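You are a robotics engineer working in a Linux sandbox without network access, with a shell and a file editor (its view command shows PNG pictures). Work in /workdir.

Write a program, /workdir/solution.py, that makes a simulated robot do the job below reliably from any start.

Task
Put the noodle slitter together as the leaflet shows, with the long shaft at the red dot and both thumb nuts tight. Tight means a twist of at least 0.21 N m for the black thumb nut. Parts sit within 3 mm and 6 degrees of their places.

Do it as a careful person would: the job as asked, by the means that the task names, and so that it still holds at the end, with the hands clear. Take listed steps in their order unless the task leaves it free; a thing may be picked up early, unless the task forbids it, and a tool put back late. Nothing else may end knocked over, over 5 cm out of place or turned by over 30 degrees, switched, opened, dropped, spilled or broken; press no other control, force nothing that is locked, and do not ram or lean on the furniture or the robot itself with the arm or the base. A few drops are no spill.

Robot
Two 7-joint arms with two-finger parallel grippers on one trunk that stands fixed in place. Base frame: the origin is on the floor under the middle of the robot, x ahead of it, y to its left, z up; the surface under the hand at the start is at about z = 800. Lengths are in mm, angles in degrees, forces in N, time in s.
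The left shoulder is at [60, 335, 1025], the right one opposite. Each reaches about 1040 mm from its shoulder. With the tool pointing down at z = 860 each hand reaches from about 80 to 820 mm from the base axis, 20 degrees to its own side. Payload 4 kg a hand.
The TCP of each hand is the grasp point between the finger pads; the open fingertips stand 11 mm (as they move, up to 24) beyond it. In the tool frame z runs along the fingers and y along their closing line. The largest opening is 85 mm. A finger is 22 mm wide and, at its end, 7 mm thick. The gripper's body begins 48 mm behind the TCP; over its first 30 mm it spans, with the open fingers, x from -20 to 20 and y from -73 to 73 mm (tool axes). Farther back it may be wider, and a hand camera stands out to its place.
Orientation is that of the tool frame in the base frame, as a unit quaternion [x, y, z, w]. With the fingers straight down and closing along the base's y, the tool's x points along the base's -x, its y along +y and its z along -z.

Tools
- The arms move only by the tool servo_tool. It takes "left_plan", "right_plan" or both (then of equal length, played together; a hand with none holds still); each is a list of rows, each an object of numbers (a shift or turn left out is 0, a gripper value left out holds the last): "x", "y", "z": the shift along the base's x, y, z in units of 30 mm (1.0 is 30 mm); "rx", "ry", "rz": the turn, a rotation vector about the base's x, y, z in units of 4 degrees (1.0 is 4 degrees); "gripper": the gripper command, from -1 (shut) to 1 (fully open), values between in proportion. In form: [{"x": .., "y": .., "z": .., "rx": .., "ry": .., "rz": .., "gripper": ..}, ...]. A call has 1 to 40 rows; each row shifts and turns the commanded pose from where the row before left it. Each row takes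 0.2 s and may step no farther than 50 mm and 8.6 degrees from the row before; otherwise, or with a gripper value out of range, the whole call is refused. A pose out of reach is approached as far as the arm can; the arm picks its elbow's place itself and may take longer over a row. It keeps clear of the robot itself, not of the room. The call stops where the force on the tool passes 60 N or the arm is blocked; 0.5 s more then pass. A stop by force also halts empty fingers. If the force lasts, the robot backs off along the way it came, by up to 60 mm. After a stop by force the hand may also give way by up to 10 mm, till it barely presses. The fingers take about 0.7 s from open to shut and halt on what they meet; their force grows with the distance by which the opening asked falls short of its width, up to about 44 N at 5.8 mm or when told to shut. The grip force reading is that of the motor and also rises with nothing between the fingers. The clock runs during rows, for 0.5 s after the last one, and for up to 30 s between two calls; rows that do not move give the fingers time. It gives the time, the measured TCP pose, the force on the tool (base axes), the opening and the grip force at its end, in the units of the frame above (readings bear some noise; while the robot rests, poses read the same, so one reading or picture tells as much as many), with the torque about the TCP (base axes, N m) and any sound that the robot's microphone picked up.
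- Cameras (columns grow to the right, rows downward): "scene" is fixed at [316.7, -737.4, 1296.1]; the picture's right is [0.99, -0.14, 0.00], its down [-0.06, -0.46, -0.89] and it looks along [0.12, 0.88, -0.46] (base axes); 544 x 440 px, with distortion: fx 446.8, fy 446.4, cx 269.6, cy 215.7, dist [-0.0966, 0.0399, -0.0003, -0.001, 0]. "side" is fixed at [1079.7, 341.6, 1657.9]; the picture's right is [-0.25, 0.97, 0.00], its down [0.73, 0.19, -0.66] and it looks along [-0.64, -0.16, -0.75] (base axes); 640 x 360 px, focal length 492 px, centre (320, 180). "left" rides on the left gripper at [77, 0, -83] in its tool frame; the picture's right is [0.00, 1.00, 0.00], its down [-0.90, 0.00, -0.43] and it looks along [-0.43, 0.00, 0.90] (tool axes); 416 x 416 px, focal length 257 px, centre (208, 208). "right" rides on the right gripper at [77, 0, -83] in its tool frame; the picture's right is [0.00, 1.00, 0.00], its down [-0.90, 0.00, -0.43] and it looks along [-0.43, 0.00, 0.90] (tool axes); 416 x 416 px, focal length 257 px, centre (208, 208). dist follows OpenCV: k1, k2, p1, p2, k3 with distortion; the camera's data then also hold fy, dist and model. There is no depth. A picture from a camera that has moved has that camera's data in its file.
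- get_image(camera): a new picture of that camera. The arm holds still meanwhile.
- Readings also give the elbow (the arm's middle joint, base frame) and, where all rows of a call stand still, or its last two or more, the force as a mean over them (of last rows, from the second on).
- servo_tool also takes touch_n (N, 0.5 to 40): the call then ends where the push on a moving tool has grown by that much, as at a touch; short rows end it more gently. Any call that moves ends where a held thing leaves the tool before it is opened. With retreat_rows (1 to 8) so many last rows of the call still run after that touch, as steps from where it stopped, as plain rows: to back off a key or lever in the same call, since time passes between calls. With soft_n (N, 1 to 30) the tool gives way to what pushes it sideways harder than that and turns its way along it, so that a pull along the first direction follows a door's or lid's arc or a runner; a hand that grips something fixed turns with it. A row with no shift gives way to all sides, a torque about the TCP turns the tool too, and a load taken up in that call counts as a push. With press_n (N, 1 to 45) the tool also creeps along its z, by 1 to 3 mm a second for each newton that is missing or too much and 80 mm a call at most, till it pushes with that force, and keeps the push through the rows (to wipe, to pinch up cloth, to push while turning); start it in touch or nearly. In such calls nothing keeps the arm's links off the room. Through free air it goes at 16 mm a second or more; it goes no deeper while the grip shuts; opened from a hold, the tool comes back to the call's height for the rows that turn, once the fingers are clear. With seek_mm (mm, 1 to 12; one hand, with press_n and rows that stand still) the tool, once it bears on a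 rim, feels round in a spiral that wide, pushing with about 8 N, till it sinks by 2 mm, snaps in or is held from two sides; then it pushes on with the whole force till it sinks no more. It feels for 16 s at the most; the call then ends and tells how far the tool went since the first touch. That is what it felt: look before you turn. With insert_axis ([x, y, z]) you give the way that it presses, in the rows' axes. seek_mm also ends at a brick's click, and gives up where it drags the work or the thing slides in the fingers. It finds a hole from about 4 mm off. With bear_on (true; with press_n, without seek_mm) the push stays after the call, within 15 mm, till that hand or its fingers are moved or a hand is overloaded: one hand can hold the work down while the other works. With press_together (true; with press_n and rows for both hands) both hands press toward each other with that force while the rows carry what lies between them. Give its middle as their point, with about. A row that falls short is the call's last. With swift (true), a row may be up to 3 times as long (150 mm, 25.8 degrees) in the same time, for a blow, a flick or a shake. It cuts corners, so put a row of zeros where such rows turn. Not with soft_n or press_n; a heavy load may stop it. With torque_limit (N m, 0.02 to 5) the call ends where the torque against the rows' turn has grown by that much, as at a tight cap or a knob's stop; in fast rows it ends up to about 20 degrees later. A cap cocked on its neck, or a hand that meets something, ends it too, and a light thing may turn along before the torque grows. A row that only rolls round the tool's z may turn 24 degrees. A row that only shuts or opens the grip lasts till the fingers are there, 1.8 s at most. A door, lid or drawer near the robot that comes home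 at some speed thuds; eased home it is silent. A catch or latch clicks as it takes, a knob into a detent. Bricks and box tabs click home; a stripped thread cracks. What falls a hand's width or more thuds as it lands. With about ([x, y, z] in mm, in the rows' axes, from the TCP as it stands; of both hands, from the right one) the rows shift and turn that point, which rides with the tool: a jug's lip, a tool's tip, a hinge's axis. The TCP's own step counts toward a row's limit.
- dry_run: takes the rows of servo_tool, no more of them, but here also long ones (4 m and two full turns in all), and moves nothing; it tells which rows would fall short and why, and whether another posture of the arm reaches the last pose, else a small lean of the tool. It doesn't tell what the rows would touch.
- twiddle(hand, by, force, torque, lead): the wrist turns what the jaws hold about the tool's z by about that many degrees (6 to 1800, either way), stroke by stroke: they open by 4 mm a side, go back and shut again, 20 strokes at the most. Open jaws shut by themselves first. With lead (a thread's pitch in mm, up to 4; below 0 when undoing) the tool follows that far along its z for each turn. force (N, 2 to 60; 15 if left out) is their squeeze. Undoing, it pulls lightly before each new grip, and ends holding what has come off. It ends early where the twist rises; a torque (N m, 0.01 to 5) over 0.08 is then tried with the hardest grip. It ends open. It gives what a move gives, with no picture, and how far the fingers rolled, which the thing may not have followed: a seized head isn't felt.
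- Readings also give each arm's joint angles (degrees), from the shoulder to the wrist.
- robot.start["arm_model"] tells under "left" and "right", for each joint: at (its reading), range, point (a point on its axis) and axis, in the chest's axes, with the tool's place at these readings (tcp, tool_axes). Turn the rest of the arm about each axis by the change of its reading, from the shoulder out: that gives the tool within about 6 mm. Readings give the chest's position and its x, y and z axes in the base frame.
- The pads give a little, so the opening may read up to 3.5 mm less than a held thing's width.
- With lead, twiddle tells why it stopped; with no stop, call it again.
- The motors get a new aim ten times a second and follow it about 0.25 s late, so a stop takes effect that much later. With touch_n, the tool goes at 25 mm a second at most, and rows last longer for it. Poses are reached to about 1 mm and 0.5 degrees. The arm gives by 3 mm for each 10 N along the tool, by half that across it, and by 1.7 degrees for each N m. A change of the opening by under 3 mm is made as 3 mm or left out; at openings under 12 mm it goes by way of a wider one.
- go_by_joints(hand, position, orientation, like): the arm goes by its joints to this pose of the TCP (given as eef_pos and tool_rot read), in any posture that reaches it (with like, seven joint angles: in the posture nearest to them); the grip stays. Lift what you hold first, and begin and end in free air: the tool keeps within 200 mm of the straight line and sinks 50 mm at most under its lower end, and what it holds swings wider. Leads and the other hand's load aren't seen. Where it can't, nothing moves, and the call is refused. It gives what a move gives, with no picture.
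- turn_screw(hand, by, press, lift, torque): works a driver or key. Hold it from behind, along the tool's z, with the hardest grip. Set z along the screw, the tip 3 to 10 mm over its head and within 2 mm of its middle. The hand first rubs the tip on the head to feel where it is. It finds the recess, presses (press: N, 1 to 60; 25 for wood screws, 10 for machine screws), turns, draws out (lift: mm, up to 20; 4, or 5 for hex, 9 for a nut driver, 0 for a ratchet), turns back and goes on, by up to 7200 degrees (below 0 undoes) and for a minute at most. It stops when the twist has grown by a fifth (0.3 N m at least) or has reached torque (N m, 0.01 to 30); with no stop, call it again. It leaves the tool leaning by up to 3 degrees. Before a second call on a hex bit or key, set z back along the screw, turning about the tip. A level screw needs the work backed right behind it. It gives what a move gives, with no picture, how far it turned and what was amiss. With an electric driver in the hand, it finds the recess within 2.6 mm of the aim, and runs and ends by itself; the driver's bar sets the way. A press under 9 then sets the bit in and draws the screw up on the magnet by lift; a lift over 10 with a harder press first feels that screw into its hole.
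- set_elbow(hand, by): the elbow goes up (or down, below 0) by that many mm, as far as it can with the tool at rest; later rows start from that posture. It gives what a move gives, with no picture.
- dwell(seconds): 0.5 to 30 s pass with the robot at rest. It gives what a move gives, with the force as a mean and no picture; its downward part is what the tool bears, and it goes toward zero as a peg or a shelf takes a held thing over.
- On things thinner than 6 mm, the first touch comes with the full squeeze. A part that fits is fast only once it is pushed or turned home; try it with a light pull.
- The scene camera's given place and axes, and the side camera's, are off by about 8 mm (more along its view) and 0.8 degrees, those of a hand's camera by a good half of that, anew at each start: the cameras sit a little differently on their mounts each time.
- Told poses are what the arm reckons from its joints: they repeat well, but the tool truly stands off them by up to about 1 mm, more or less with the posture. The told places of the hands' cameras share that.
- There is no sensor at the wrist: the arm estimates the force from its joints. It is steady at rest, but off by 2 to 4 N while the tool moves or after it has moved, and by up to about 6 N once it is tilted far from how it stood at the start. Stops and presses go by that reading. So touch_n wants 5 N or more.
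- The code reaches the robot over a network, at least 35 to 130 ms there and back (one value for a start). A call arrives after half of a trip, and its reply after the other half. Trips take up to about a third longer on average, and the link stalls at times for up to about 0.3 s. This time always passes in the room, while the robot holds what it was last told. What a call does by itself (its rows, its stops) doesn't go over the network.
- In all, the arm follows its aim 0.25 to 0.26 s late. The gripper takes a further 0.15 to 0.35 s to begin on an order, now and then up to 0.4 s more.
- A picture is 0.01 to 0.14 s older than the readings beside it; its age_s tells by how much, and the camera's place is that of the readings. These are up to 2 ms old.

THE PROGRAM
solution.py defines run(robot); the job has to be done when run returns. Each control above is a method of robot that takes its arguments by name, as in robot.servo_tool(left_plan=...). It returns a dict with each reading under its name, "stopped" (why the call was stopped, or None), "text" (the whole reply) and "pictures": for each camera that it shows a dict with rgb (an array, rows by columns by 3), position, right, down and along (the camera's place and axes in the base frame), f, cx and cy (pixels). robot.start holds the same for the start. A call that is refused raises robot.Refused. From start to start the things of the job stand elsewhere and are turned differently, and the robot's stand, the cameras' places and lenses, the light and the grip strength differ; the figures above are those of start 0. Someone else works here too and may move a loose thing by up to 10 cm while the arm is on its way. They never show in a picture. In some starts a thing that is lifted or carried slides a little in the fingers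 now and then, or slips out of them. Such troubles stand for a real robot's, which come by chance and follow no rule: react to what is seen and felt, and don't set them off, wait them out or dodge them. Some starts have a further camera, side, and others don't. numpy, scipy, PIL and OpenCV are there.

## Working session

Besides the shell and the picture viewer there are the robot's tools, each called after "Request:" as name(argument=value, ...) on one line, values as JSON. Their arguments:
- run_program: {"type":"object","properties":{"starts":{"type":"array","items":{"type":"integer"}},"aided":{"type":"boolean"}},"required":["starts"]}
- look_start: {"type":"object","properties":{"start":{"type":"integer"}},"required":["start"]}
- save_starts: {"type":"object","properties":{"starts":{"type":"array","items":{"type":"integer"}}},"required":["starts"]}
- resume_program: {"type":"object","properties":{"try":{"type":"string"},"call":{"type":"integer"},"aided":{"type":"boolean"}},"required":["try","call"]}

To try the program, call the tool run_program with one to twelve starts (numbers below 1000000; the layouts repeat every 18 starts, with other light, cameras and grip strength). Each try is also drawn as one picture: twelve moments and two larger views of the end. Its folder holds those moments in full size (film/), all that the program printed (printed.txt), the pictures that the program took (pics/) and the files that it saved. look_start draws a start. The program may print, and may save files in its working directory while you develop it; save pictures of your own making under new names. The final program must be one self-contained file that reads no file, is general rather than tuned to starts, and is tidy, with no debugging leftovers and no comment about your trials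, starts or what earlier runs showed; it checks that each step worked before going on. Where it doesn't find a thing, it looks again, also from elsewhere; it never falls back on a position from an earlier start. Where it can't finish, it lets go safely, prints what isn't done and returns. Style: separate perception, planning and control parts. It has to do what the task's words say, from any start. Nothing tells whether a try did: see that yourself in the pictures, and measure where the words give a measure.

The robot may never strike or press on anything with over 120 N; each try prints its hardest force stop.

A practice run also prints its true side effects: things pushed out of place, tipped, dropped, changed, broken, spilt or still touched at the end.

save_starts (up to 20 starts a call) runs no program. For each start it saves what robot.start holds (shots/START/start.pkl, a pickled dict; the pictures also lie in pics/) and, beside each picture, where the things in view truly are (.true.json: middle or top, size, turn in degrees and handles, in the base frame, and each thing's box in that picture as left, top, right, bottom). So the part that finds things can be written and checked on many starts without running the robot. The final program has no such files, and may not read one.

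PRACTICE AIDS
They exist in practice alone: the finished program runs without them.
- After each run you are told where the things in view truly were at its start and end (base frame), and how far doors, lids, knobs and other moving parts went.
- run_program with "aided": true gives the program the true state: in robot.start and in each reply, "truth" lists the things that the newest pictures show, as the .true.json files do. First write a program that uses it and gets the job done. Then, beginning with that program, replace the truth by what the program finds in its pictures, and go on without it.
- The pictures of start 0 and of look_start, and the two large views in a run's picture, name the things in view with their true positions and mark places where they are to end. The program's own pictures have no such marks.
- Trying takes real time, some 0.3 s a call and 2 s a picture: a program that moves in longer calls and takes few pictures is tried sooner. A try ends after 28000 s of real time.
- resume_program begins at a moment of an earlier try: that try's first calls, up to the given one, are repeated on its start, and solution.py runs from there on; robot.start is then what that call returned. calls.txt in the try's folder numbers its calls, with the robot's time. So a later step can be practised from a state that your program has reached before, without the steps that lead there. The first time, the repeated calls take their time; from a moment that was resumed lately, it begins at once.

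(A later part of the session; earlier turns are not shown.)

```bash
cd /workdir && sed -n 1,520p src/c_see.py
```

```text
# ======================================================================================
# Perception
# ======================================================================================

class View:
    """A hand camera's picture, placed with the correction `mount` (shift, then turn, in camera axes).

    `hand` holds the corners of the convex pieces that ride with the tool and hide the room."""

    def __init__(self, picture, mount, tool_pos, hand):
        self.rgb = cv2.GaussianBlur(np.asarray(picture["rgb"], np.float32), (0, 0), 0.6)
        self.tone = np.log(self.rgb + 40)
        self.focal = picture["f"]
        self.centre = np.array([picture["cx"], picture["cy"]]) - 0.5
        self.told_eye = np.array(picture["position"], float)
        self.told_axes = Rotation.from_matrix(
            np.column_stack([picture[name] for name in ("right", "down", "along")])).as_matrix()
        self.tool_rot = Rotation.from_matrix(self.told_axes @ CAMERA_AXES.T)
        self.tool_pos, self.hand = np.array(tool_pos, float), hand
        self.remount(mount)

    def remount(self, mount):
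        self.eye = self.told_eye + self.told_axes @ mount[:3]
        self.axes = self.told_axes @ Rotation.from_rotvec(mount[3:]).as_matrix()
        self.maps = {}

    def project(self, points):
        local = (points - self.eye) @ self.axes
        return local[..., :2] / np.maximum(local[..., 2:], 1.0) * self.focal + self.centre

    def ray(self, pixels):
        flat = (np.asarray(pixels, float) - self.centre) / self.focal
        return np.concatenate([flat, np.ones_like(flat[..., :1])], -1) @ self.axes.T

    @property
    def clear(self):
        """1 where the picture shows the room, 0 on the hand and at the border."""
        if "clear" not in self.maps:
            mask = np.zeros(self.rgb.shape[:2], np.uint8)
            mask[1:-1, 1:-1] = 1
            for piece in self.hand:
                corners = self.project(self.tool_pos + self.tool_rot.apply(piece))
                cv2.fillConvexPoly(mask, cv2.convexHull(corners.round().astype(np.int32)), 0)
            self.maps["clear"] = cv2.erode(mask, np.ones((7, 7), np.uint8)).astype(np.float32)
        return self.maps["clear"]

    @property
    def colours(self):
        """Per pixel, from 0 to 1: how blue, red, yellow and dark it is beside the white table."""
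        if "colours" not in self.maps:
            pixels = self.rgb[self.clear > 0][::7]
            grey = pixels[np.ptp(pixels, axis=1) < 0.3 * pixels.max(1)]
            grey = grey if len(grey) > 100 else pixels
            white = np.median(grey[grey.sum(1) >= np.median(grey.sum(1))], axis=0)
            r, g, b = np.moveaxis(self.rgb / white, 2, 0)
            level = np.maximum(np.maximum(r, g), b) + 0.08
            self.maps["colours"] = np.dstack([
                ramp((b - r) / level, 0.15, 0.35),
                ramp((r - g) / level, 0.2, 0.35) * ramp((g - b) / level, 0.25, 0.12),
                ramp((g - b) / level, 0.1, 0.2) * ramp((r - g) / level, -0.05, 0.02),
                ramp(level, 0.65, 0.45) * ramp(np.abs(r - b) / level, 0.25, 0.15)]).astype(np.float32)
        return self.maps["colours"]

    def without(self, hulls):
        """The same view, with these convex things left out of what it shows."""
        ahead = [hull[(hull - self.eye) @ self.axes[:, 2] > 30] for hull in hulls]
        view = copy(self)
        view.hand = self.hand + [self.tool_rot.inv().apply(hull - self.tool_pos) for hull in ahead if len(hull) > 2]
        view.maps = {"colours": self.colours}
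        return view

    def sample(self, image, pixels):
        pixels = np.asarray(pixels, np.float32)
        grid = pixels if pixels.ndim == 3 else pixels[None]
        values = cv2.remap(image, grid[..., 0], grid[..., 1], cv2.INTER_LINEAR, borderMode=cv2.BORDER_CONSTANT)
        return values if pixels.ndim == 3 else values[0]


BLUE, RED, YELLOW, DARK = range(4)


def ramp(value, start, end):
    return np.clip((value - start) / (end - start), 0, 1)


# ---- Fitting shapes to the edges in pictures ------------------------------------------

def visible_edges(body, view, others):
    """The body's edge points that the view shows, their pixels, and the normals in the picture."""
    points, directions = body.edges(view.eye)
    pixels = view.project(points)
    shown = (view.sample(view.clear, pixels) > 0.99) & ((points - view.eye) @ view.axes[:, 2] > 20)
    for other in others:
        if other is not body and shown.any() and span(other.pos, body.pos) < 300:
            shown &= ~other.hides(points, view.eye, -0.2 if span(other.pos, body.pos) < 100 else 1.0)
    along = view.project(points + 0.1 * directions) - pixels
    along /= np.linalg.norm(along, axis=1, keepdims=True) + 1e-12
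    return points[shown], pixels[shown], np.c_[-along[:, 1], along[:, 0]][shown]


def nearest_edges(view, pixels, normals, reach):
    """For each pixel the offset along its normal to the likeliest edge, and how plain that edge is."""
    offsets = np.arange(-2 * reach - 1.5, 2 * reach + 1.6, 0.5)
    line = pixels[:, None] + offsets[None, :, None] * normals[:, None]
    aside = np.c_[normals[:, 1], -normals[:, 0]][:, None]
    profile = sum(view.sample(view.tone, line + shift * aside) for shift in (-0.8, 0, 0.8)) / 3
    slope = np.linalg.norm(profile[:, 2:] - profile[:, :-2], axis=2)
    slope *= view.sample(view.clear, line)[:, 1:-1] > 0.99
    before, middle, after = slope[:, :-2], slope[:, 1:-1], slope[:, 2:]
    plain = middle ** 2 / (middle ** 2 + 0.07 ** 2)
    merit = ((middle >= before) & (middle > after)) * plain * middle ** 0.3
    merit = merit * np.exp(-0.5 * (offsets[2:-2] / reach) ** 2)
    rows, best = np.arange(len(pixels)), merit.argmax(1)
    a, b, c = before[rows, best], middle[rows, best], after[rows, best]
    offset = offsets[2:-2][best] + 0.25 * np.clip((a - c) / np.minimum(a - 2 * b + c, -1e-6), -1, 1)
    return offset, plain[rows, best] * (merit[rows, best] > 0)


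def edge_equations(body, view, others, reach):
    """Offsets to the seen edges, their weights, and their slopes by the body's pose and the camera's mount."""
    points, pixels, normals = visible_edges(body, view, others)
    if len(points) < 8:
        return None
    offset, plain = nearest_edges(view, pixels, normals, reach)
    local = (points - view.eye) @ view.axes
    slope = np.c_[normals, -(normals * local[:, :2]).sum(1) / local[:, 2]] * view.focal / local[:, 2:]
    in_room = slope @ view.axes.T
    by_pose = np.c_[in_room, np.cross(points - body.top, in_room)]
    by_mount = np.c_[-slope, np.cross(slope, local)]
    return offset, plain / (1 + (offset / (0.6 * reach)) ** 2), by_pose, by_mount


def shift_body(body, step):
    pivot, turn = body.top, Rotation.from_rotvec(step[3:])
    body.pos, body.rot = pivot + step[:3] + turn.apply(body.pos - pivot), turn * body.rot


def fit(body, views, leeway, others=(), yaw=0.0, reaches=(4, 3, 2, 1.5, 1, 1)):
    """Moves the body onto its edges and tells how well they match.

    `leeway` holds the expected errors: along, then about the x, y and z axes turned by `yaw`."""
    scale = np.kron(np.eye(2), turned(yaw).as_matrix()) * np.r_[leeway[:3], np.radians(leeway[3:])]
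    moved = np.zeros(6)
    for reach in reaches:
        normal, pull = np.eye(6), -moved
        for view in views:
            equations = edge_equations(body, view, others, reach)
            if equations:
                offset, weight, slopes = equations[0], equations[1], equations[2] @ scale
                normal += slopes.T @ (slopes * weight[:, None])
                pull = pull + slopes.T @ (offset * weight)
        step = np.linalg.solve(normal, pull)
        moved += step
        shift_body(body, scale @ step)
    return match(body, views, others)


def match(body, views, others=()):
    """The share of the body's visible edges that the pictures bear out."""
    marks = []
    for view in views:
        _, pixels, normals = visible_edges(body, view, others)
        if len(pixels) >= 8:
            offset, plain = nearest_edges(view, pixels, normals, 1.0)
            marks.append(plain * np.exp(-0.5 * (offset / 0.8) ** 2))
    return float(np.concatenate(marks).mean()) if marks else 0.0


ON_TABLE = (10, 10, 0, 0, 0, 10)
IN_RACK = (0.5, 0.5, 0.3, 0.05, 0.05, 2)


# ---- Searching a level plane for shapes -----------------------------------------------

def onto_level(points, eye, z):
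    """Where the lines from the eye through the points meet the level plane at height z."""
    sight = points - eye
    return eye + sight * ((z - eye[2]) / sight[..., 2:])


class Plan:
    """Several views merged on the level plane at height z, as seen from above."""

    def __init__(self, views, low, high, z, cell):
        self.low, self.cell, self.z = np.array(low[:2], float), cell, z
        xs, ys = np.meshgrid(np.arange(low[0], high[0], cell), np.arange(low[1], high[1], cell))
        grid = np.dstack([xs, ys, np.full(xs.shape, z)])
        self.edges = np.zeros(xs.shape + (2,), np.float32)
        self.colours = np.zeros(xs.shape + (4,), np.float32)
        total = np.zeros(xs.shape, np.float32)
        for view in views:
            pixels = view.project(grid)
            sight = grid - view.eye
            steep = -sight[..., 2] / np.linalg.norm(sight, axis=2)
            clear = cv2.erode(view.sample(view.clear, pixels), np.ones((3, 3), np.uint8)) > 0.99
            weight = (clear * (sight @ view.axes[:, 2] > 20) * (steep > 0.55) * steep ** 6).astype(np.float32)
            tone = view.sample(view.tone, pixels)
            gx, gy = (cv2.Sobel(tone, cv2.CV_32F, dx, 1 - dx, scale=1 / 8) for dx in (1, 0))
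            xx, yy, xy = (gx * gx).sum(2), (gy * gy).sum(2), (gx * gy).sum(2)
            self.edges += np.dstack([xx - yy, 2 * xy]) * (weight / (xx + yy + 0.04 ** 2))[..., None]
            self.colours += view.sample(view.colours, pixels) * weight[..., None]
            total += weight
        self.seen = total > 0
        self.edges /= total[..., None] + 1e-6
        self.colours /= total[..., None] + 1e-6

    def places(self, cells):
        return self.low + self.cell * np.asarray(cells, float)

    def keep_to(self, outline):
        """Leaves what lies outside the convex outline out of all searches."""
        inside = np.zeros(self.seen.shape, np.uint8)
        cv2.fillConvexPoly(inside, ((outline - self.low) / self.cell).round().astype(np.int32), 1)
        self.seen &= inside > 0
        return self

    def offsets(self, radius):
        steps = np.arange(-int(radius / self.cell + 2), int(radius / self.cell + 2) + 1) * self.cell
        return np.meshgrid(steps, steps)

    def mean(self, colour, mask):
        kernel = mask.astype(np.float32) / mask.sum()
        return cv2.filter2D(self.colours[..., colour], -1, kernel, borderType=cv2.BORDER_CONSTANT)

    def band(self, colour, inner, outer):
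        """Everywhere, the share of the colour between two radii."""
        radius = np.hypot(*self.offsets(outer))
        return self.mean(colour, (radius >= inner) & (radius <= outer))

    def outline(self, curves, yaw=0.0):
        """Everywhere, how well edges run along these curves, turned by yaw."""
        points, directions = (turned(yaw).apply(np.vstack(part)) for part in zip(*curves))
        size = len(self.offsets(np.abs(points[:, :2]).max())[0])
        cells = (points[:, :2] / self.cell).round().astype(int) + size // 2
        double = 2 * np.arctan2(directions[:, 1], directions[:, 0])
        score = 0
        for layer, values in enumerate((-np.cos(double), -np.sin(double))):
            kernel = np.zeros((size, size), np.float32)
            np.add.at(kernel, (cells[:, 1], cells[:, 0]), values / len(values))
            score = score + cv2.filter2D(self.edges[..., layer], -1, kernel, borderType=cv2.BORDER_CONSTANT)
        return score

    def likeness(self, body, eye):
        """Everywhere, how well edges run as the body's would from this eye, were its middle seen there."""
        points, directions = body.edges(eye, 1.0)
        ends = [points, points + 0.1 * directions, body.middle[None]]
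        flat, ahead, middle = (onto_level(end, eye, self.z) for end in ends)
        return self.outline([(flat - middle, ahead - flat)])

    def peaks(self, score, least, apart=25.0):
        """Places and values of the score's peaks, best first."""
        score, found = score * self.seen, []
        while len(found) < 20 and score.max() > least:
            row, column = np.unravel_index(score.argmax(), score.shape)
            found.append((np.r_[self.places([column, row]), self.z], float(score.max())))
            cv2.circle(score, (int(column), int(row)), int(apart / self.cell), 0, -1)
        return found


def disc_score(plan, kind):
    """Everywhere, from 0 to 1: how much it looks like the top of a round part of this kind."""
    radius = WIDTH[kind] / 2
    if kind == "ring":
        rim, bore = (plan.outline([circle(0, 0, 0, r, 0.5)]) for r in (radius, 6.6))
        return 0.8 * rim + 0.4 * bore - sum(plan.band(colour, 9, 18) for colour in (BLUE, RED, YELLOW))
    colour, inner = {"spacer": (BLUE, 8), "gear": (RED, 8), "bush": (YELLOW, 7), "nut": (DARK, 0)}[kind]
    inside = plan.band(colour, inner, min(radius - 1, 18))
    return inside - 1.5 * plan.band(colour, radius + 4, radius + 8)


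def find_discs(plan, kind, least=0.45):
    return [(Body(kind, place - HEIGHT[kind] * UP), score)
            for place, score in plan.peaks(disc_score(plan, kind), least)]


def find_oblong(plan, kind):
    """The likeliest poses of the frame, the plate or the rack, up to half a turn."""
    curves = [curve for piece in SHAPES[kind] for curve in piece.edges(UP * 1e3, 1.0)
              if np.allclose(curve[0][:, 2], HEIGHT[kind], atol=1)]
    best, best_yaw = np.full(plan.seen.shape, -1, np.float32), np.zeros(plan.seen.shape)
    xs, ys = plan.offsets(115)
    for yaw in np.arange(0, 180, 3.0):
        score = plan.outline(curves, yaw)
        if kind != "plate":
            along, across = (np.abs(xs * np.cos(a) + ys * np.sin(a)) for a in np.radians([yaw, yaw + 90]))
            colour, length, breadth = (DARK, 36, 15) if kind == "frame" else (YELLOW, 85, 30)
            beyond = np.maximum(along - length, across - breadth)
            contrast = plan.mean(colour, beyond < -1) - plan.mean(colour, (beyond > 8) & (beyond < 20))
            score = 0.7 * score + 0.4 * contrast
        best_yaw[score > best] = yaw
        best = np.maximum(best, score)
    found = []
    for place, score in plan.peaks(best, 0.3, 60)[:4]:
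        column, row = ((place[:2] - plan.low) / plan.cell).round().astype(int)
        found.append((Body(kind, place - HEIGHT[kind] * UP, turned(best_yaw[row, column])), score))
    return found


def colour_at(views, point, colour):
    """How strongly the views show the colour at a point."""
    pixels = [(view, view.project(point[None])) for view in views]
    values = [view.sample(view.colours, pixel)[0, colour] for view, pixel in pixels
              if view.sample(view.clear, pixel)[0] > 0.99]
    return float(np.mean(values)) if values else 0.0


def find_table(views, table):
    """The outline of the table top, as far as it lies in the work space."""
    plan = Plan(views, WORK_LOW, WORK_HIGH, table, 4.0)
    white = (plan.seen & (plan.colours.sum(2) < 0.25)).astype(np.uint8)
    white = cv2.morphologyEx(white, cv2.MORPH_OPEN, np.ones((7, 7), np.uint8))
    outlines = cv2.findContours(white, cv2.RETR_EXTERNAL, cv2.CHAIN_APPROX_SIMPLE)[0]
    if not outlines:
        raise Trouble("the table is not in view")
    return plan.places(cv2.convexHull(max(outlines, key=cv2.contourArea))[:, 0])


def textured_points(views):
    """Places of the features that two views agree on."""
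    sift, matcher = cv2.SIFT_create(contrastThreshold=0.02), cv2.BFMatcher()
    features = [sift.detectAndCompute(view.rgb.mean(2).astype(np.uint8), view.clear.astype(np.uint8))
                for view in views]
    features = [(view, *found) for view, found in zip(views, features) if len(found[0]) > 2]
    places = [np.zeros((0, 3))]
    for k, (one, keys_one, looks_one) in enumerate(features):
        for other, keys_other, looks_other in features[:k]:
            pairs = [a for a, b in matcher.knnMatch(looks_one, looks_other, k=2) if a.distance < 0.8 * b.distance]
            if not pairs:
                continue
            a = one.ray([keys_one[pair.queryIdx].pt for pair in pairs])
            b = other.ray([keys_other[pair.trainIdx].pt for pair in pairs])
            normal, base = np.cross(a, b), other.eye - one.eye
            size = np.linalg.norm(normal, axis=1) + 1e-9
            depth = (np.cross(base, b) * normal).sum(1) / size ** 2
            good = (np.abs(normal @ base) / size < 2) & (size > 0.15) & (depth > 80) & (depth < 700)
            places.append(one.eye + depth[good, None] * a[good])
    return np.vstack(places)


def find_leaflet(views, table):
    """Points that cover the leaflet on its sloping stand, or None."""
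    points = textured_points(views)
    points = points[points[:, 2] > table + 10]
    if len(points) < 20:
        return None
    trios = points[np.random.default_rng(0).integers(len(points), size=(600, 3))]
    normals = np.cross(trios[:, 1] - trios[:, 0], trios[:, 2] - trios[:, 0])
    normals /= np.linalg.norm(normals, axis=1, keepdims=True) + 1e-9
    on_plane = np.abs(np.einsum("tk,tpk->tp", normals, points[None] - trios[:, :1])) < 3
    on_plane &= ((np.abs(normals[:, 2]) > 0.2) & (np.abs(normals[:, 2]) < 0.8))[:, None]
    points = points[on_plane[on_plane.sum(1).argmax()]]
    if len(points) < 20:
        return None
    middle = points.mean(0)
    normal = np.linalg.svd(points - middle, full_matrices=False)[2][2]
    across = np.cross(UP, normal) / np.hypot(normal[0], normal[1])
    slope = np.cross(normal, across)
    sideways = (points - middle) @ across
    near = sideways[np.abs(sideways - np.median(sideways)) < LEAFLET_SIZE[0] * 0.8]
    foot = middle + across * np.percentile(near, [2, 98]).mean() + slope * (table - middle[2]) / slope[2]
    return np.array([foot + across * a + slope * np.sign(slope[2]) * b
                     for a in np.linspace(-0.5, 0.5, 30) * LEAFLET_SIZE[0]
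                     for b in np.linspace(0, 1, 22) * LEAFLET_SIZE[1]])


# ---- Calibrating a hand camera --------------------------------------------------------

MOUNT_LEEWAY = np.r_[5.0, 5.0, 9.0, np.radians([0.6, 0.6, 0.6])]
WORK_LOW, WORK_HIGH = (150, -520), (920, 820)


def rough_mount(views, table):
    """A first estimate of the camera's mount, from the coloured parts that several views show."""
    places, sightings = [], []
    for view in views:
        view.remount(np.zeros(6))
        plan = Plan([view], view.eye - 330, view.eye + 330, table + DISC_HEIGHT, 1.5)
        for kind in ("spacer", "gear"):
            for body, _ in find_discs(plan, kind, 0.55):
                index = next((k for k, place in enumerate(places) if span(place, body.pos) < 30), len(places))
                if index == len(places):
                    places.append(body.top)
                sightings.append((view, index, view.project(body.top)))

    def errors(values):
        for view in views:
            view.remount(values[:6] * MOUNT_LEEWAY)
        points = np.c_[values[7:].reshape(-1, 2), np.full(len(places), table + DISC_HEIGHT + 10 * values[6])]
        return np.concatenate([values[:7]] + [view.project(points[k]) - pixel for view, k, pixel in sightings])

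    start = np.r_[np.zeros(7), np.ravel([place[:2] for place in places])]
    values = least_squares(errors, start, loss="soft_l1").x
    errors(values)
    return values[:6] * MOUNT_LEEWAY, table + 10 * values[6]


def refine_mount(mount, views, bodies, rise):
    """Fits the mount and the bodies on the table to all views, the table being `rise` higher than thought."""
    scale = np.r_[MOUNT_LEEWAY, np.tile([10, 10, 0.2], len(bodies))]
    tall = [body for body in bodies if body.kind in ("frame", "rack")]
    for reach in (2, 1.5, 1, 1, 1):
        normal, pull = np.diag(1 / scale ** 2), -np.r_[mount, np.zeros(3 * len(bodies))] / scale ** 2
        for k, body in enumerate(bodies):
            columns = np.r_[0:6, 6 + 3 * k:9 + 3 * k]
            for view in views:
                equations = edge_equations(body, view, tall, reach)
                if equations:
                    offset, weight, by_pose, by_mount = equations
                    slopes = np.c_[by_mount, by_pose[:, [0, 1, 5]]]
                    normal[np.ix_(columns, columns)] += slopes.T @ (slopes * weight[:, None])
                    pull[columns] += slopes.T @ ((offset - rise * by_pose[:, 2]) * weight)
        step = np.linalg.solve(normal, pull)
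        mount = mount + step[:6]
        for view in views:
            view.remount(mount)
        for body, (x, y, yaw) in zip(bodies, step[6:].reshape(-1, 3)):
            shift_body(body, np.array([x, y, rise, 0, 0, yaw]))
        rise = 0.0
    return mount


# ---- Fallen parts ---------------------------------------------------------------------

COLOUR = {"spacer": BLUE, "gear": RED, "bush": YELLOW, "nut": DARK}


def fallen_turns(kind):
    """Attitudes in which a fallen part may lie, close enough together for a search."""
    if kind == "crank":
        rests = [(0, 11), (90, 0), (-90, 0), (0, 151)]
        return [Rotation.from_euler("xyz", [*rest, yaw], degrees=True) for rest in rests for yaw in range(0, 360, 8)]
    if kind == "plate":
        tilts, step = (0, 8, 16), 5
    elif kind in TIPS:
        tilts, step = (0, 50, 60, 70, 77, 84, 90), 5
    else:
        tilts, step = range(0, 181 if kind in ("bush", "nut") else 91, 15), 15
    counts = [72 if kind == "plate" else max(1, round(360 * np.sin(np.radians(tilt)) / step)) for tilt in tilts]
    return [Rotation.from_euler("yz", [tilt, 360 * k / count], degrees=True)
            for tilt, count in zip(tilts, counts) for k in range(count)]


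def about_middle(kind, middle, rot):
    return Body(kind, middle - rot.apply((0, 0, HEIGHT[kind] / 2)), rot)


def stray_candidates(kind, views, near, table):
    """For each attitude the place near this one at which the part fits all views best; the best ones first."""
    radius, steps = 50 + HEIGHT[kind] / 4, np.arange(-1, 1, 0.025)
    plans = [Plan([view], near - radius - 90, near + radius + 90, table + 12, 1.25) for view in views]
    for plan in plans:
        plan.edges = cv2.GaussianBlur(plan.edges, (0, 0), 1.0)
    shifts = np.stack(np.meshgrid(radius * steps, radius * steps, np.arange(0, 30, 3.0)), -1).reshape(len(steps), -1, 3)
    found = []
    for rot in fallen_turns(kind):
        body = about_middle(kind, np.r_[near[:2], 0], rot)
        body.pos[2] += table - body.hull()[:, 2].min()
        middles, score = body.middle + shifts, -0.001 * shifts[..., 2]
        for view, plan in zip(views, plans):
            likeness = plan.likeness(body, view.eye)
            if kind in COLOUR:
                likeness += 0.2 * plan.band(COLOUR[kind], 0, WIDTH[kind] / 2)
            score = score + view.sample(likeness, (onto_level(middles, view.eye, plan.z)[..., :2] - plan.low) / plan.cell) / len(views)
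        best = np.unravel_index(score.argmax(), score.shape)
        found.append((score[best], about_middle(kind, middles[best], rot)))
    return [body for _, body in sorted(found, key=lambda pair: -pair[0])]


# ---- The scene ------------------------------------------------------------------------

DISCS = ("spacer", "gear", "bush", "nut", "ring")
TURNS = {"gear": np.arange(-TOOTH_PITCH / 2, TOOTH_PITCH / 2, 2.0), "crank": np.arange(-60, 61, 3.0)}
LEAST_MATCH, FRAME_MATCH = 0.3, 0.42
TIP_MATCH, SEATED_MATCH = 0.42, 0.56


class Scene:
    """What is known of the table and the things on it."""

    def __init__(self, table):
        self.table = table
        self.outline = self.frame = self.rack = None
        self.leaflet = np.zeros((0, 3))
        self.frame_yaws = []
        self.loose = []
        self.built = []

    def on_frame(self, part):
        return part.out_of(self.frame.pos, self.frame.rot)

    def bodies(self):
        return [body for body in (self.frame, self.rack) if body] + self.loose + list(map(self.on_frame, self.built))

    def obstacles(self, but=None):
        return np.vstack([self.leaflet] + [body.hull() for body in self.bodies() if body is not but])

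    def taken(self, place, margin):
        """Whether a known thing stands within the margin of this place."""
        return bool((np.linalg.norm(self.obstacles()[:, :2] - place[:2], axis=1) < margin).any())

    def take_stock(self, views):
        """Finds all things anew."""
        if self.outline is None:
            self.outline = find_table(views, self.table)
        plans = {kind: Plan(views, WORK_LOW, WORK_HIGH, self.table + HEIGHT[kind], 2.0).keep_to(self.outline)
                 for kind in ("ring", "nut", "rack")}
        plans.update(dict.fromkeys(("frame", "plate", "spacer", "gear"), plans["ring"]), bush=plans["nut"])
        self.loose = []
        self.frame = self.find_ended(views, plans["frame"], "frame", RED_DOT) or self.frame
        if not self.frame:
            raise Trouble("the frame is not in sight")
        self.steady_frame()
        self.rack = self.find_ended(views, plans["rack"], "rack", KNOB_IN_RACK) or self.rack
        built = [part.kind for part in self.built]
        if self.rack:
            racked = [Body(kind, np.array(place)).out_of(self.rack.pos, self.rack.rot)
                      for kind, place in RACK_PLACES.items() if kind not in built]
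            self.loose = [part for part in racked if fit(part, views, IN_RACK, racked + [self.rack]) > LEAST_MATCH]
        if "plate" not in built:
            self.add_best(views, find_oblong(plans["plate"], "plate"), 1)
```

```bash
cd /workdir && sed -n 520,700p src/c_see.py
```

```text
            self.add_best(views, find_oblong(plans["plate"], "plate"), 1)
        for kind in DISCS:
            self.add_best(views, find_discs(plans[kind], kind), COUNT[kind] - built.count(kind))

    def add_best(self, views, candidates, count):
        known = self.bodies()
        for body, _ in candidates:
            body.pos[2] = self.table
        rated = [(score + fit(body, views, ON_TABLE, known), body) for body, score in candidates
                 if not self.taken(body.pos, 9) and score > 0.45]
        rated.sort(key=lambda pair: -pair[0])
        self.loose += [body for rating, body in rated[:count] if rating > 0.9]

    def find_ended(self, views, plan, kind, red_mark):
        """The frame or the rack, turned the way that its red mark shows."""
        candidates = find_oblong(plan, kind)
        if not candidates or candidates[0][1] < 0.45:
            return None
        body = candidates[0][0]
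        body.pos[2] = self.table
        ways = [body, Body(kind, body.pos, turned(body.yaw + 180))]
        body = max(ways, key=lambda way: colour_at(views, way.at(red_mark), RED))
        fit(body, views, ON_TABLE)
        return body

    def steady_frame(self):
        """Gives the frame the median of its last measured yaws, as far as they agree with the newest."""
        yaw = self.frame.yaw
        self.frame_yaws = [old for old in self.frame_yaws[-8:] if abs(wrap(old - yaw)) < 1.5] + [yaw]
        self.frame.rot = turned(yaw + np.median(wrap(np.array(self.frame_yaws) - yaw)))

    def refit_frame(self, view, in_front, keep_yaw=False):
        """Fits the frame to a close view, past a thing in front; tells whether it is still about where it was."""
        before = self.frame.copy()
        if fit(self.frame, [view], ON_TABLE, self.bodies() + [in_front]) < FRAME_MATCH:
            self.frame.pos, self.frame.rot = before.pos, before.rot
            return False
        if keep_yaw and abs(wrap(self.frame.yaw - before.yaw)) < 2.5:
            self.frame.rot = before.rot
        else:
            self.steady_frame()
        return True

    def find_built(self, place, view):
        """The part that the view shows at or above this place on the frame, in the frame's axes, or None."""
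        others = self.bodies()
        if place.kind in TIPS:
            shaft = self.on_frame(place)
            topped = find_tip(TIPS[place.kind], shaft.top, view, 2.5)[1] > TIP_MATCH
            return place if topped and fit(shaft, [view], (1, 1, 1, 1, 1, 0), others) > TIP_MATCH else None
        rated = []
        for height in (0, 6, 12):
            part = self.on_frame(Body(place.kind, place.pos + height * UP, place.rot))
            if part.kind in TURNS:
                find_turn(part, view, others)
            score = fit(part, [view], (1, 1, 2, 1, 1, 5), others)
            seen = part.into(self.frame.pos, self.frame.rot)
            if score > SEATED_MATCH and span(seen.pos, place.pos) < 4 and -5 < seen.pos[2] - place.pos[2] < 16:
                rated.append((score + 0.1 * (height == 0), seen))
        return max(rated, key=lambda pair: pair[0])[1] if rated else None

    def lacking(self):
        """The kinds of which fewer parts are known than the leaflet needs."""
        known = [part.kind for part in self.loose + self.built]
        return [kind for kind, count in COUNT.items() for _ in range(count - known.count(kind))]

    def hulls(self, bodies):
        return [body.at(hull) for body in bodies for piece in SHAPES[body.kind] if len(hull := piece.hull())]

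    def unexplained(self, views):
        """Places at which the views show something on the table that is none of the known things."""
        views = [view.without(self.hulls(self.bodies()) + [self.leaflet]) for view in views]
        plan = Plan(views, WORK_LOW, WORK_HIGH, self.table + 6, 2.0).keep_to(self.outline)
        inside = cv2.erode(plan.seen.astype(np.uint8), np.ones((3, 3), np.uint8))
        busy = (np.linalg.norm(plan.edges, axis=2) + plan.colours.max(2)) * inside
        return plan.peaks(cv2.GaussianBlur(busy, (0, 0), 5), 0.08, 70)

    def find_stray(self, kind, views, near):
        """A part of this kind in any pose close to `near`, and how well it matches."""
        others = self.bodies()
        bare = [view.without(self.hulls(self.loose)) for view in views]
        rated = []
        for body in stray_candidates(kind, bare, near, self.table)[:12]:
            ways = [body]
            if kind in (*TIPS, "bush", "nut"):
                ways.append(about_middle(kind, body.middle, body.rot * Rotation.from_euler("x", np.pi)))
            for way in ways:
                score = fit(way, views, (3, 3, 3, 5, 5, 5), others)
                hull = way.hull()
                if hull[:, 2].min() > self.table - 3 and not any(other.holds(hull).mean() > 0.1 for other in others):
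                    rated.append((score, way))
        return max(rated, key=lambda pair: pair[0], default=(0.0, None))

    def refit_loose(self, part, view):
        """Fits a loose part to a close view; tells whether it is still about where it was."""
        others = self.bodies()
        if part.kind not in RACK_PLACES:
            part.pos[2] = self.table
        if part.kind in DISCS:
            plan = Plan([view], part.pos - 70, part.pos + 70, part.top[2], 0.8)
            near = [body for body, _ in find_discs(plan, part.kind, 0.35) if span(body.pos, part.pos) < 20]
            if not near:
                return False
            part.pos = near[0].pos
            if part.kind == "gear":
                find_turn(part, view, others)
        elif part.kind in RACK_PLACES:
            placed = [(body, body.into(self.rack.pos, self.rack.rot)) for body in self.loose if body.kind in RACK_PLACES]
            if fit(self.rack, [view], ON_TABLE, others) < LEAST_MATCH:
                return False
            for body, place in placed:
                moved = place.out_of(self.rack.pos, self.rack.rot)
                body.pos, body.rot = moved.pos, moved.rot
            return fit(part, [view], IN_RACK, others, reaches=(2, 1.5, 1, 1)) > LEAST_MATCH
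        return fit(part, [view], ON_TABLE, others) > LEAST_MATCH


def find_load(held, view, yaw):
    """How a thing sits in fingers that close across `yaw`; `held` is how it was taken up."""
    if held.kind == "gear":
        find_turn(held, view, [])
    spin = 3.0 if held.kind in ("gear", "crank") else 0.0
    firm, slid = held.copy(), held.copy()
    firm_match = fit(firm, [view], (0, 0.5, 0, 0, 0, spin), yaw=yaw)
    slid_match = fit(slid, [view], (2.0, 0.5, 2.0, 0.2, 2.0, spin), yaw=yaw, reaches=(8, 6, 4, 3, 2, 1.5, 1, 1))
    if max(firm_match, slid_match) < LEAST_MATCH:
        raise Trouble(f"the {held.kind} does not sit well in the fingers")
    shift = np.linalg.norm(slid.pos - firm.pos)
    return slid if shift > 2.0 and slid_match > firm_match + 0.1 else firm


def find_tip(kind, near, view, within):
    """The top of a shaft or stud, looked for within a distance of `near`, and how well it matches."""
    plan = Plan([view], near - within - 12, near + within + 12, near[2], 0.4)
    rows, columns = np.indices(plan.seen.shape)
    plan.seen &= np.linalg.norm(plan.places(np.dstack([columns, rows])) - near[:2], axis=2) < within
    candidates = []
    for yaw in np.arange(0, 90, 6.0) if kind == "square tip" else [0.0]:
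        points, directions = Body(kind, near, turned(yaw)).edges(view.eye, 0.4)
        flat = onto_level(points, view.eye, near[2]) - near
        level = np.abs(directions[:, 2]) < 0.5
        score = plan.outline([(flat[level], directions[level])])
        candidates += [(value, Body(kind, place, turned(yaw))) for place, value in plan.peaks(score, 0.02, 2.0)[:3]]
    tips = [tip for _, tip in sorted(candidates, key=lambda pair: -pair[0])[:5]]
    rated = [(fit(tip, [view], (1, 1, 0, 0, 0, 5), reaches=(1.2, 1, 1)), tip) for tip in tips]
    score, tip = max(rated, key=lambda pair: pair[0], default=(0.0, None))
    if tip and kind == "square tip":
        tip.rot = turned(square_yaw(tip.pos, 3.6, view))
        score = fit(tip, [view], (1, 1, 0, 0, 0, 1), reaches=(1, 1))
    return tip, score


def square_yaw(middle, radius, view):
    """The turn of a level square, from the way that edges run within the radius of its middle."""
    xs, ys = np.meshgrid(*[np.arange(-radius - 1, radius + 1.1, 0.25)] * 2)
    patch = view.sample(view.tone, view.project(middle + np.dstack([xs, ys, 0 * xs]))).sum(2)
    gy, gx = np.gradient(patch)
    slope = (gx + 1j * gy)[np.hypot(xs, ys) < radius]
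    return float(np.degrees(np.angle((slope ** 4 / (np.abs(slope) + 1e-9)).sum())) / 4)


def find_turn(body, view, others):
    """Turns a gear or the crank about its axis till it matches the picture best."""
    start, others = body.rot, [other for other in others if other is not body]

    def rating(turn):
        return fit(Body(body.kind, body.pos, start * turned(turn)), [view], (1, 1, 0, 0, 0, 1), others,
                   reaches=(2, 1.5, 1))

    body.rot = start * turned(max(TURNS[body.kind], key=rating))
```

```bash
cd /workdir && cat src/d_plan.py
```

```text
# ======================================================================================
# Planning
# ======================================================================================

SHOULDERS = {"left": np.array([60.0, 335.0, 1025.0]), "right": np.array([60.0, -335.0, 1025.0])}
UPPER_ARM, FOREARM, WRIST_BACK = 421.0, 314.0, 309.5
WRIST_REACH, LEAST_REACH = 715.0, 190.0
HOVER = 60.0
CARRYING, CROSSING, ABOVE_CRANK = 35.0, 160.0, 210.0
TIP_LEVEL = {"ring": 3.0, "spacer": 3.0, "gear": 3.0, "bush": 11.5, "nut": 5.0, "plate": 2.5,
             "short shaft": 60.0, "long shaft": 68.0, "crank": 7.0}


def leaflet_steps():
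    """The parts in the leaflet's order, each at its place in the frame's axes."""
    short, long = SOCKET_X["short shaft"], SOCKET_X["long shaft"]
    steps = [("short shaft", short, BASE_TOP), ("long shaft", long, BASE_TOP)]
    for level in range(5):
        ring, spacer = (long, short) if level % 2 else (short, long)
        z = SOCKET_TOP + level * STACK_PITCH
        steps += [("ring", ring, z), ("spacer", spacer, z)]
    steps += [("gear", x, SOCKET_TOP + 5 * STACK_PITCH) for x in (short, long)]
    steps += [("plate", 0.0, SHOULDER_TOP)]
    steps += [("bush", x, BUSH_LEVEL) for x in (short, long)]
    steps += [("nut", x, PLATE_TOP) for x in POST_X]
    steps += [("crank", long, CRANK_LEVEL)]
    return [Body(kind, np.array([x, 0.0, z]), turned(-90 if kind == "crank" else 0)) for kind, x, z in steps]


def sits_right(part, place):
    return part.pos[2] < place.pos[2] + 4.5 and (part.kind != "crank" or abs(wrap(part.yaw - place.yaw)) < 3)


def as_built(part, place):
    """The part at its place, turned as it was seen if it is a gear."""
    return Body(place.kind, place.pos, turned(part.yaw) if part.kind == "gear" else place.rot)


@dataclass
class Pose:
    """A place of the TCP, with the tool's yaw and lean."""
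    pos: np.ndarray
    yaw: float
    lean: float = 0.0

    @property
    def rot(self):
        return attitude(self.yaw, self.lean)

    def shifted(self, shift):
        return Pose(self.pos + shift, self.yaw, self.lean)

    def raised(self, height):
        return self.shifted(height * UP)

    def toward(self, other, share):
        return Pose(*(a + share * (b - a) for a, b in
                      ((self.pos, other.pos), (self.yaw, other.yaw), (self.lean, other.lean))))

    def steps_to(self, other, pace):
        """Evenly spaced poses up to the other one, each within one row of the last."""
        turn = np.hypot(other.yaw - self.yaw, other.lean - self.lean)
        count = int(max(1, np.ceil(np.linalg.norm(other.pos - self.pos) / pace), np.ceil(turn / 7.0)))
        return [self.toward(other, (k + 1) / count) for k in range(count)]


def wrist_turn(side, pose):
    """How far the last joint stands from the middle of its range."""
    return wrap(pose.yaw - bearing(pose.pos - SHOULDERS[side]) - 180)


def unwound(side, pose):
    """The same pose, its yaw counted the way that the last joint gets there."""
    return Pose(pose.pos, bearing(pose.pos - SHOULDERS[side]) + 180 + wrist_turn(side, pose), pose.lean)


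def wrist_place(side, pose):
    return pose.pos - pose.rot.apply([0, 0, WRIST_BACK]) - SHOULDERS[side]


def wrist_angles(side, pose):
    """The roll, bend and roll of the three wrist joints, with the elbow straight up."""
    wrist = wrist_place(side, pose)
    far = np.linalg.norm(wrist)
    slant = np.arccos(np.clip((FOREARM ** 2 + far ** 2 - UPPER_ARM ** 2) / (2 * FOREARM * far), -1, 1))
    forearm = attitude(bearing(wrist) + 180, np.degrees(slant - np.arcsin(wrist[2] / far)) - 90)
    first, bend, last = (forearm.inv() * pose.rot).as_euler("ZYZ", degrees=True)
    return wrap(first + 180), bend, wrap(last + 180)


def in_reach(side, pose):
    wrist = wrist_place(side, pose)
    if np.linalg.norm(wrist) > WRIST_REACH or np.hypot(*wrist[:2]) < LEAST_REACH:
        return False
    first, bend, last = wrist_angles(side, pose)
    return abs(first) < 110 and 12 < bend < 112 and max(abs(last), abs(wrist_turn(side, pose))) <= 155


def drawn_in(side, pose):
    """The pose, drawn toward the shoulder if it is too far away."""
    wrist = wrist_place(side, pose)
    excess = np.hypot(*wrist[:2]) - np.sqrt(max(WRIST_REACH ** 2 - wrist[2] ** 2, 0))
    return pose.shifted(-max(excess, 0) * heading(bearing(wrist)))


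def easy_posture(side, pose, table):
    """A high pose on the way to this one, and the joint angles that reach it without twisting the arm."""
    way, mirror = bearing(pose.pos - SHOULDERS[side]), -1 if side == "left" else 1
    place = np.r_[(SHOULDERS[side] + 400 * heading(way))[:2], table + 340]
    return Pose(place, way + 180), [mirror * way, 15, 0, 80, 0, 85, 0]


def clearance(pose, boxes, obstacles):
    """The least distance from the boxes, which ride with the tool, to the obstacles."""
    near = obstacles[np.linalg.norm(obstacles[:, :2] - pose.pos[:2], axis=1) < 200]
    if not len(near):
        return 100.0
    points = pose.rot.inv().apply(near - pose.pos)[:, None]
    outside = np.maximum(np.maximum(boxes[:, 0] - points, points - boxes[:, 1]), 0)
    return float(np.sqrt((outside ** 2).sum(2).min()))


def hang(rot, boxes):
    """How far the boxes, which ride with the tool, reach below the TCP."""
    down = rot.inv().apply(-UP)
    return float((boxes * down).max(1).sum(1).max())


def level_way(side, start, goal, height, pace):
    ends = [drawn_in(side, pose.raised(height - pose.pos[2])) for pose in (start, goal)]
    return ends[0].steps_to(ends[1], pace)


def by_way_of(side, start, way, goal, pace):
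    """Poses that lead straight up or down onto the level way, along it, and from its end to the goal."""
    onto = start.steps_to(start.raised(way[0].pos[2] - start.pos[2]), pace)
    off = goal.raised(way[-1].pos[2] - goal.pos[2]).steps_to(goal, pace)
    return [drawn_in(side, pose) for pose in onto + way + off[:-1]] + [goal]


def route(side, start, goal, boxes, scene, carrying):
    """Poses that lead to the goal above all things; a load is kept low for as long as nothing tall is near."""
    goal, obstacles = unwound(side, goal), scene.obstacles()
    floor = scene.table + max(hang(start.toward(goal, share).rot, boxes) for share in np.linspace(0, 1, 9))
    pace, poses = 30 if carrying else 45, []
    tall = obstacles[obstacles[:, 2] > scene.table + 20]
    if carrying and clearance(start.raised(floor + CARRYING - start.pos[2]), boxes, tall) > 50:
        way = level_way(side, start, goal, floor + CARRYING, pace)
        free = list(takewhile(lambda pose: clearance(pose, boxes, tall) > 50, way))
        if len(free) == len(way):
            return by_way_of(side, start, way, goal, 25)
        if free:
            poses, start = by_way_of(side, start, free, free[-1], 25)[:-1], free[-1]
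    height = max(start.pos[2], goal.pos[2], floor + CROSSING)
    while height < scene.table + 340 and any(clearance(pose, boxes, obstacles) < 12
                                             for pose in level_way(side, start, goal, height, pace)):
        height += 20
    return poses + by_way_of(side, start, level_way(side, start, goal, height, pace), goal, min(pace - 5, 30))


def grasp_pose(part, yaw, lean=0.0):
    """The tool's pose when its shut fingers hold the part."""
    tool = attitude(yaw, lean)
    tips = part.at((0, 0, TIP_LEVEL[part.kind] + 11 * abs(np.sin(np.radians(lean)))))
    return Pose(tips - tool.apply([0, 0, fingertip(WIDTH[part.kind])]), yaw, lean)


def grasp_opening(part):
    return WIDTH[part.kind] + 18


def grasp_yaws(part):
    if part.kind == "plate":
        return [part.yaw, part.yaw + 180]
    if part.kind == "crank":
        return [part.yaw + turn + skew for turn in (0, 180) for skew in (0, -12, 12)]
    if part.kind == "gear":
        return part.yaw + np.arange(TOOTH_PITCH / 2, 360, TOOTH_PITCH)
    return np.arange(0, 360, 15.0)


def plan_grasp(side, part, scene, leans=(0.0,), allowed=lambda yaw: True):
    """The grasp that leaves the hand the most room, and that room; None if the arm has no grasp."""
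    obstacles, boxes = scene.obstacles(but=part), hand_boxes(grasp_opening(part))
    best = None
    for lean in leans:
        for yaw in filter(allowed, grasp_yaws(part)):
            pose = grasp_pose(part, yaw, lean)
            if in_reach(side, pose) and in_reach(side, pose.raised(HOVER)):
                room = min(clearance(pose.raised(height), boxes, obstacles) for height in (0, HOVER / 2, HOVER))
                merit = min(room, 20) - abs(wrist_turn(side, pose)) / 60 - abs(lean) / 4
                if best is None or merit > best[0]:
                    best = merit, pose, room
    return best and best[1:]


def tool_for(load, pos, yaw, tilt=0.0):
    """The tool's pose, at this yaw, that sets the held thing at pos, upright or tipped toward the yaw."""
    axis = load.rot.apply(UP)
    lean = wrap(float(np.degrees(np.arctan2(-axis[0], -axis[2]))) - tilt)
    return Pose(pos - attitude(yaw, lean).apply(load.pos), yaw, lean)


def box_round(body):
    hull = body.hull()
    return np.array([(hull.min(0), hull.max(0))])


def frame_yaw(side, frame):
    """The tool's yaw for work at the frame: the fingers close across it."""
    return min((frame.yaw, frame.yaw + 180), key=lambda yaw: abs(wrist_turn(side, Pose(frame.pos, yaw))))


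def free_spot(scene, near, sides, shunned=()):
    """A bare place on the table, close to `near` and well away from the shunned ones, that these arms reach."""
    obstacles = scene.obstacles()
    bulk = np.where(obstacles[:, 2] > scene.table + 40, 70.0, 0.0)
    outline = scene.outline.astype(np.float32)
    best, spot = -np.inf, None
    for x in np.arange(WORK_LOW[0], WORK_HIGH[0], 15.0):
        for y in np.arange(WORK_LOW[1], WORK_HIGH[1], 15.0):
            place = np.array([x, y, scene.table])
            if (cv2.pointPolygonTest(outline, (float(x), float(y)), True) > 90
                    and all(260 < span(place, SHOULDERS[side]) < 640 for side in sides)
                    and all(span(place, other) > 200 for other in shunned)):
                room = (np.linalg.norm(obstacles[:, :2] - place[:2], axis=1) - bulk).min()
                merit = min(room, 65) - span(place, near) / 50
                if merit > best:
                    best, spot = merit, place
    if spot is None:
        raise Trouble("there is no bare place on the table")
    return spot


def plan_set_down(side, load, scene, near, tilt=0.0):
    """The pose that puts the load on a bare place, its axis upright or tipped by `tilt` toward the tool's yaw."""
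    boxes, obstacles, tried = np.vstack([hand_boxes(60), box_round(load)]), scene.obstacles(), []
    for _ in range(4):
        tried.append(free_spot(scene, near, {side, "left"}, tried))
        rated = []
        for yaw in np.arange(0, 360, 20.0):
            pose = tool_for(load, tried[-1], yaw, tilt)
            pose = pose.raised(scene.table - load.out_of(pose.pos, pose.rot).hull()[:, 2].min())
            if in_reach(side, pose) and in_reach(side, pose.raised(HOVER)):
                room = min(clearance(pose.raised(height), boxes, obstacles) for height in (0, HOVER))
                rated.append((min(room, 25) - abs(wrist_turn(side, pose)) / 30, room, pose))
        _, room, pose = max(rated, key=lambda entry: entry[0], default=(0, 0, None))
        if room > 8:
            return pose
    raise Trouble(f"there is no room to put the {load.kind} down")


def plan_righting(part, scene):
    """How to take up a fallen part so as to turn it upright, or onto its side if it is upside down.

    Gives the arm, its grasp, the width between the fingers and the tilt that is left; None if there is no way."""
    axis, floor, best = part.rot.apply(UP), part.hull()[:, 2].min(), None
    slight = part.tilt < (35 if part.kind in ("plate", "crank") else 6) or part.tilt > 174
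    yaws = grasp_yaws(part) if slight else [bearing(axis), bearing(axis) + 180]
    least, most = (-72, 60) if part.kind in TIPS else (-56, 36)
    for (middle, width), yaw, lean in product(holds(part.kind), yaws, np.arange(-56, 37, 4.0)):
        tilt = np.degrees(np.arctan2(axis @ heading(yaw), axis[2]))
        left = 0.0 if abs(tilt) < 125 else np.copysign(90, tilt)
        if not least <= lean + tilt - left <= most:
            continue
        middle, tool = part.at(middle), attitude(yaw, lean)
        corner = 11 * abs(np.sin(np.radians(lean)))
        depth = min(4.0, (middle[2] - floor - 1.5 - corner) / np.cos(np.radians(lean)))
        pose = Pose(middle + tool.apply([0, 0, depth - fingertip(width)]), yaw, lean)
        own = part.hull()[np.linalg.norm(np.cross(part.hull() - middle, axis), axis=1) > width / 2 + 2]
        obstacles = np.vstack([scene.obstacles(but=part)] + [own] * (part.kind == "crank"))
        for side in SHOULDERS:
            if in_reach(side, pose) and in_reach(side, pose.raised(HOVER)):
                room = min(clearance(pose.raised(height), hand_boxes(width + 14), obstacles)
                           for height in (0, HOVER / 2, HOVER))
                merit = min(room, 10) + 2 * min(depth, 1) - abs(2 * lean + tilt - left) / 40 - (side != "left")
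                if room > 1 and (best is None or merit > best[0]):
                    best = merit, side, pose, width, left
    return best and best[1:]


def holds(kind):
    """The places at which the fingers can take a fallen part, in its own axes, and its width there."""
    if kind == "crank":
        return [((0, 0, 9), WIDTH[kind]), ((60, 0, 38), 18.4)]
    if kind in TIPS:
        return [((0, 0, z), WIDTH[kind]) for z in (62, 78, 92)]
    return [((0, 0, {"bush": 13.5, "nut": 10.5}.get(kind, HEIGHT[kind] / 2)), WIDTH[kind])]


def viewpoints(near, table):
    """The arm that best looks at a place from all round, and its poses for that."""
    rounds = {side: [Pose(np.r_[near[:2], table + ABOVE_CRANK - 20] - 70 * heading(yaw), yaw)
                     for yaw in bearing(near - shoulder) + np.array([50, 135, 225, 310])]
              for side, shoulder in SHOULDERS.items()}
    side = min(SHOULDERS, key=lambda side: abs(span(near, SHOULDERS[side]) - 450) - 80 * (side == "left"))
    return side, [drawn_in(side, pose) for pose in rounds[side]]
```

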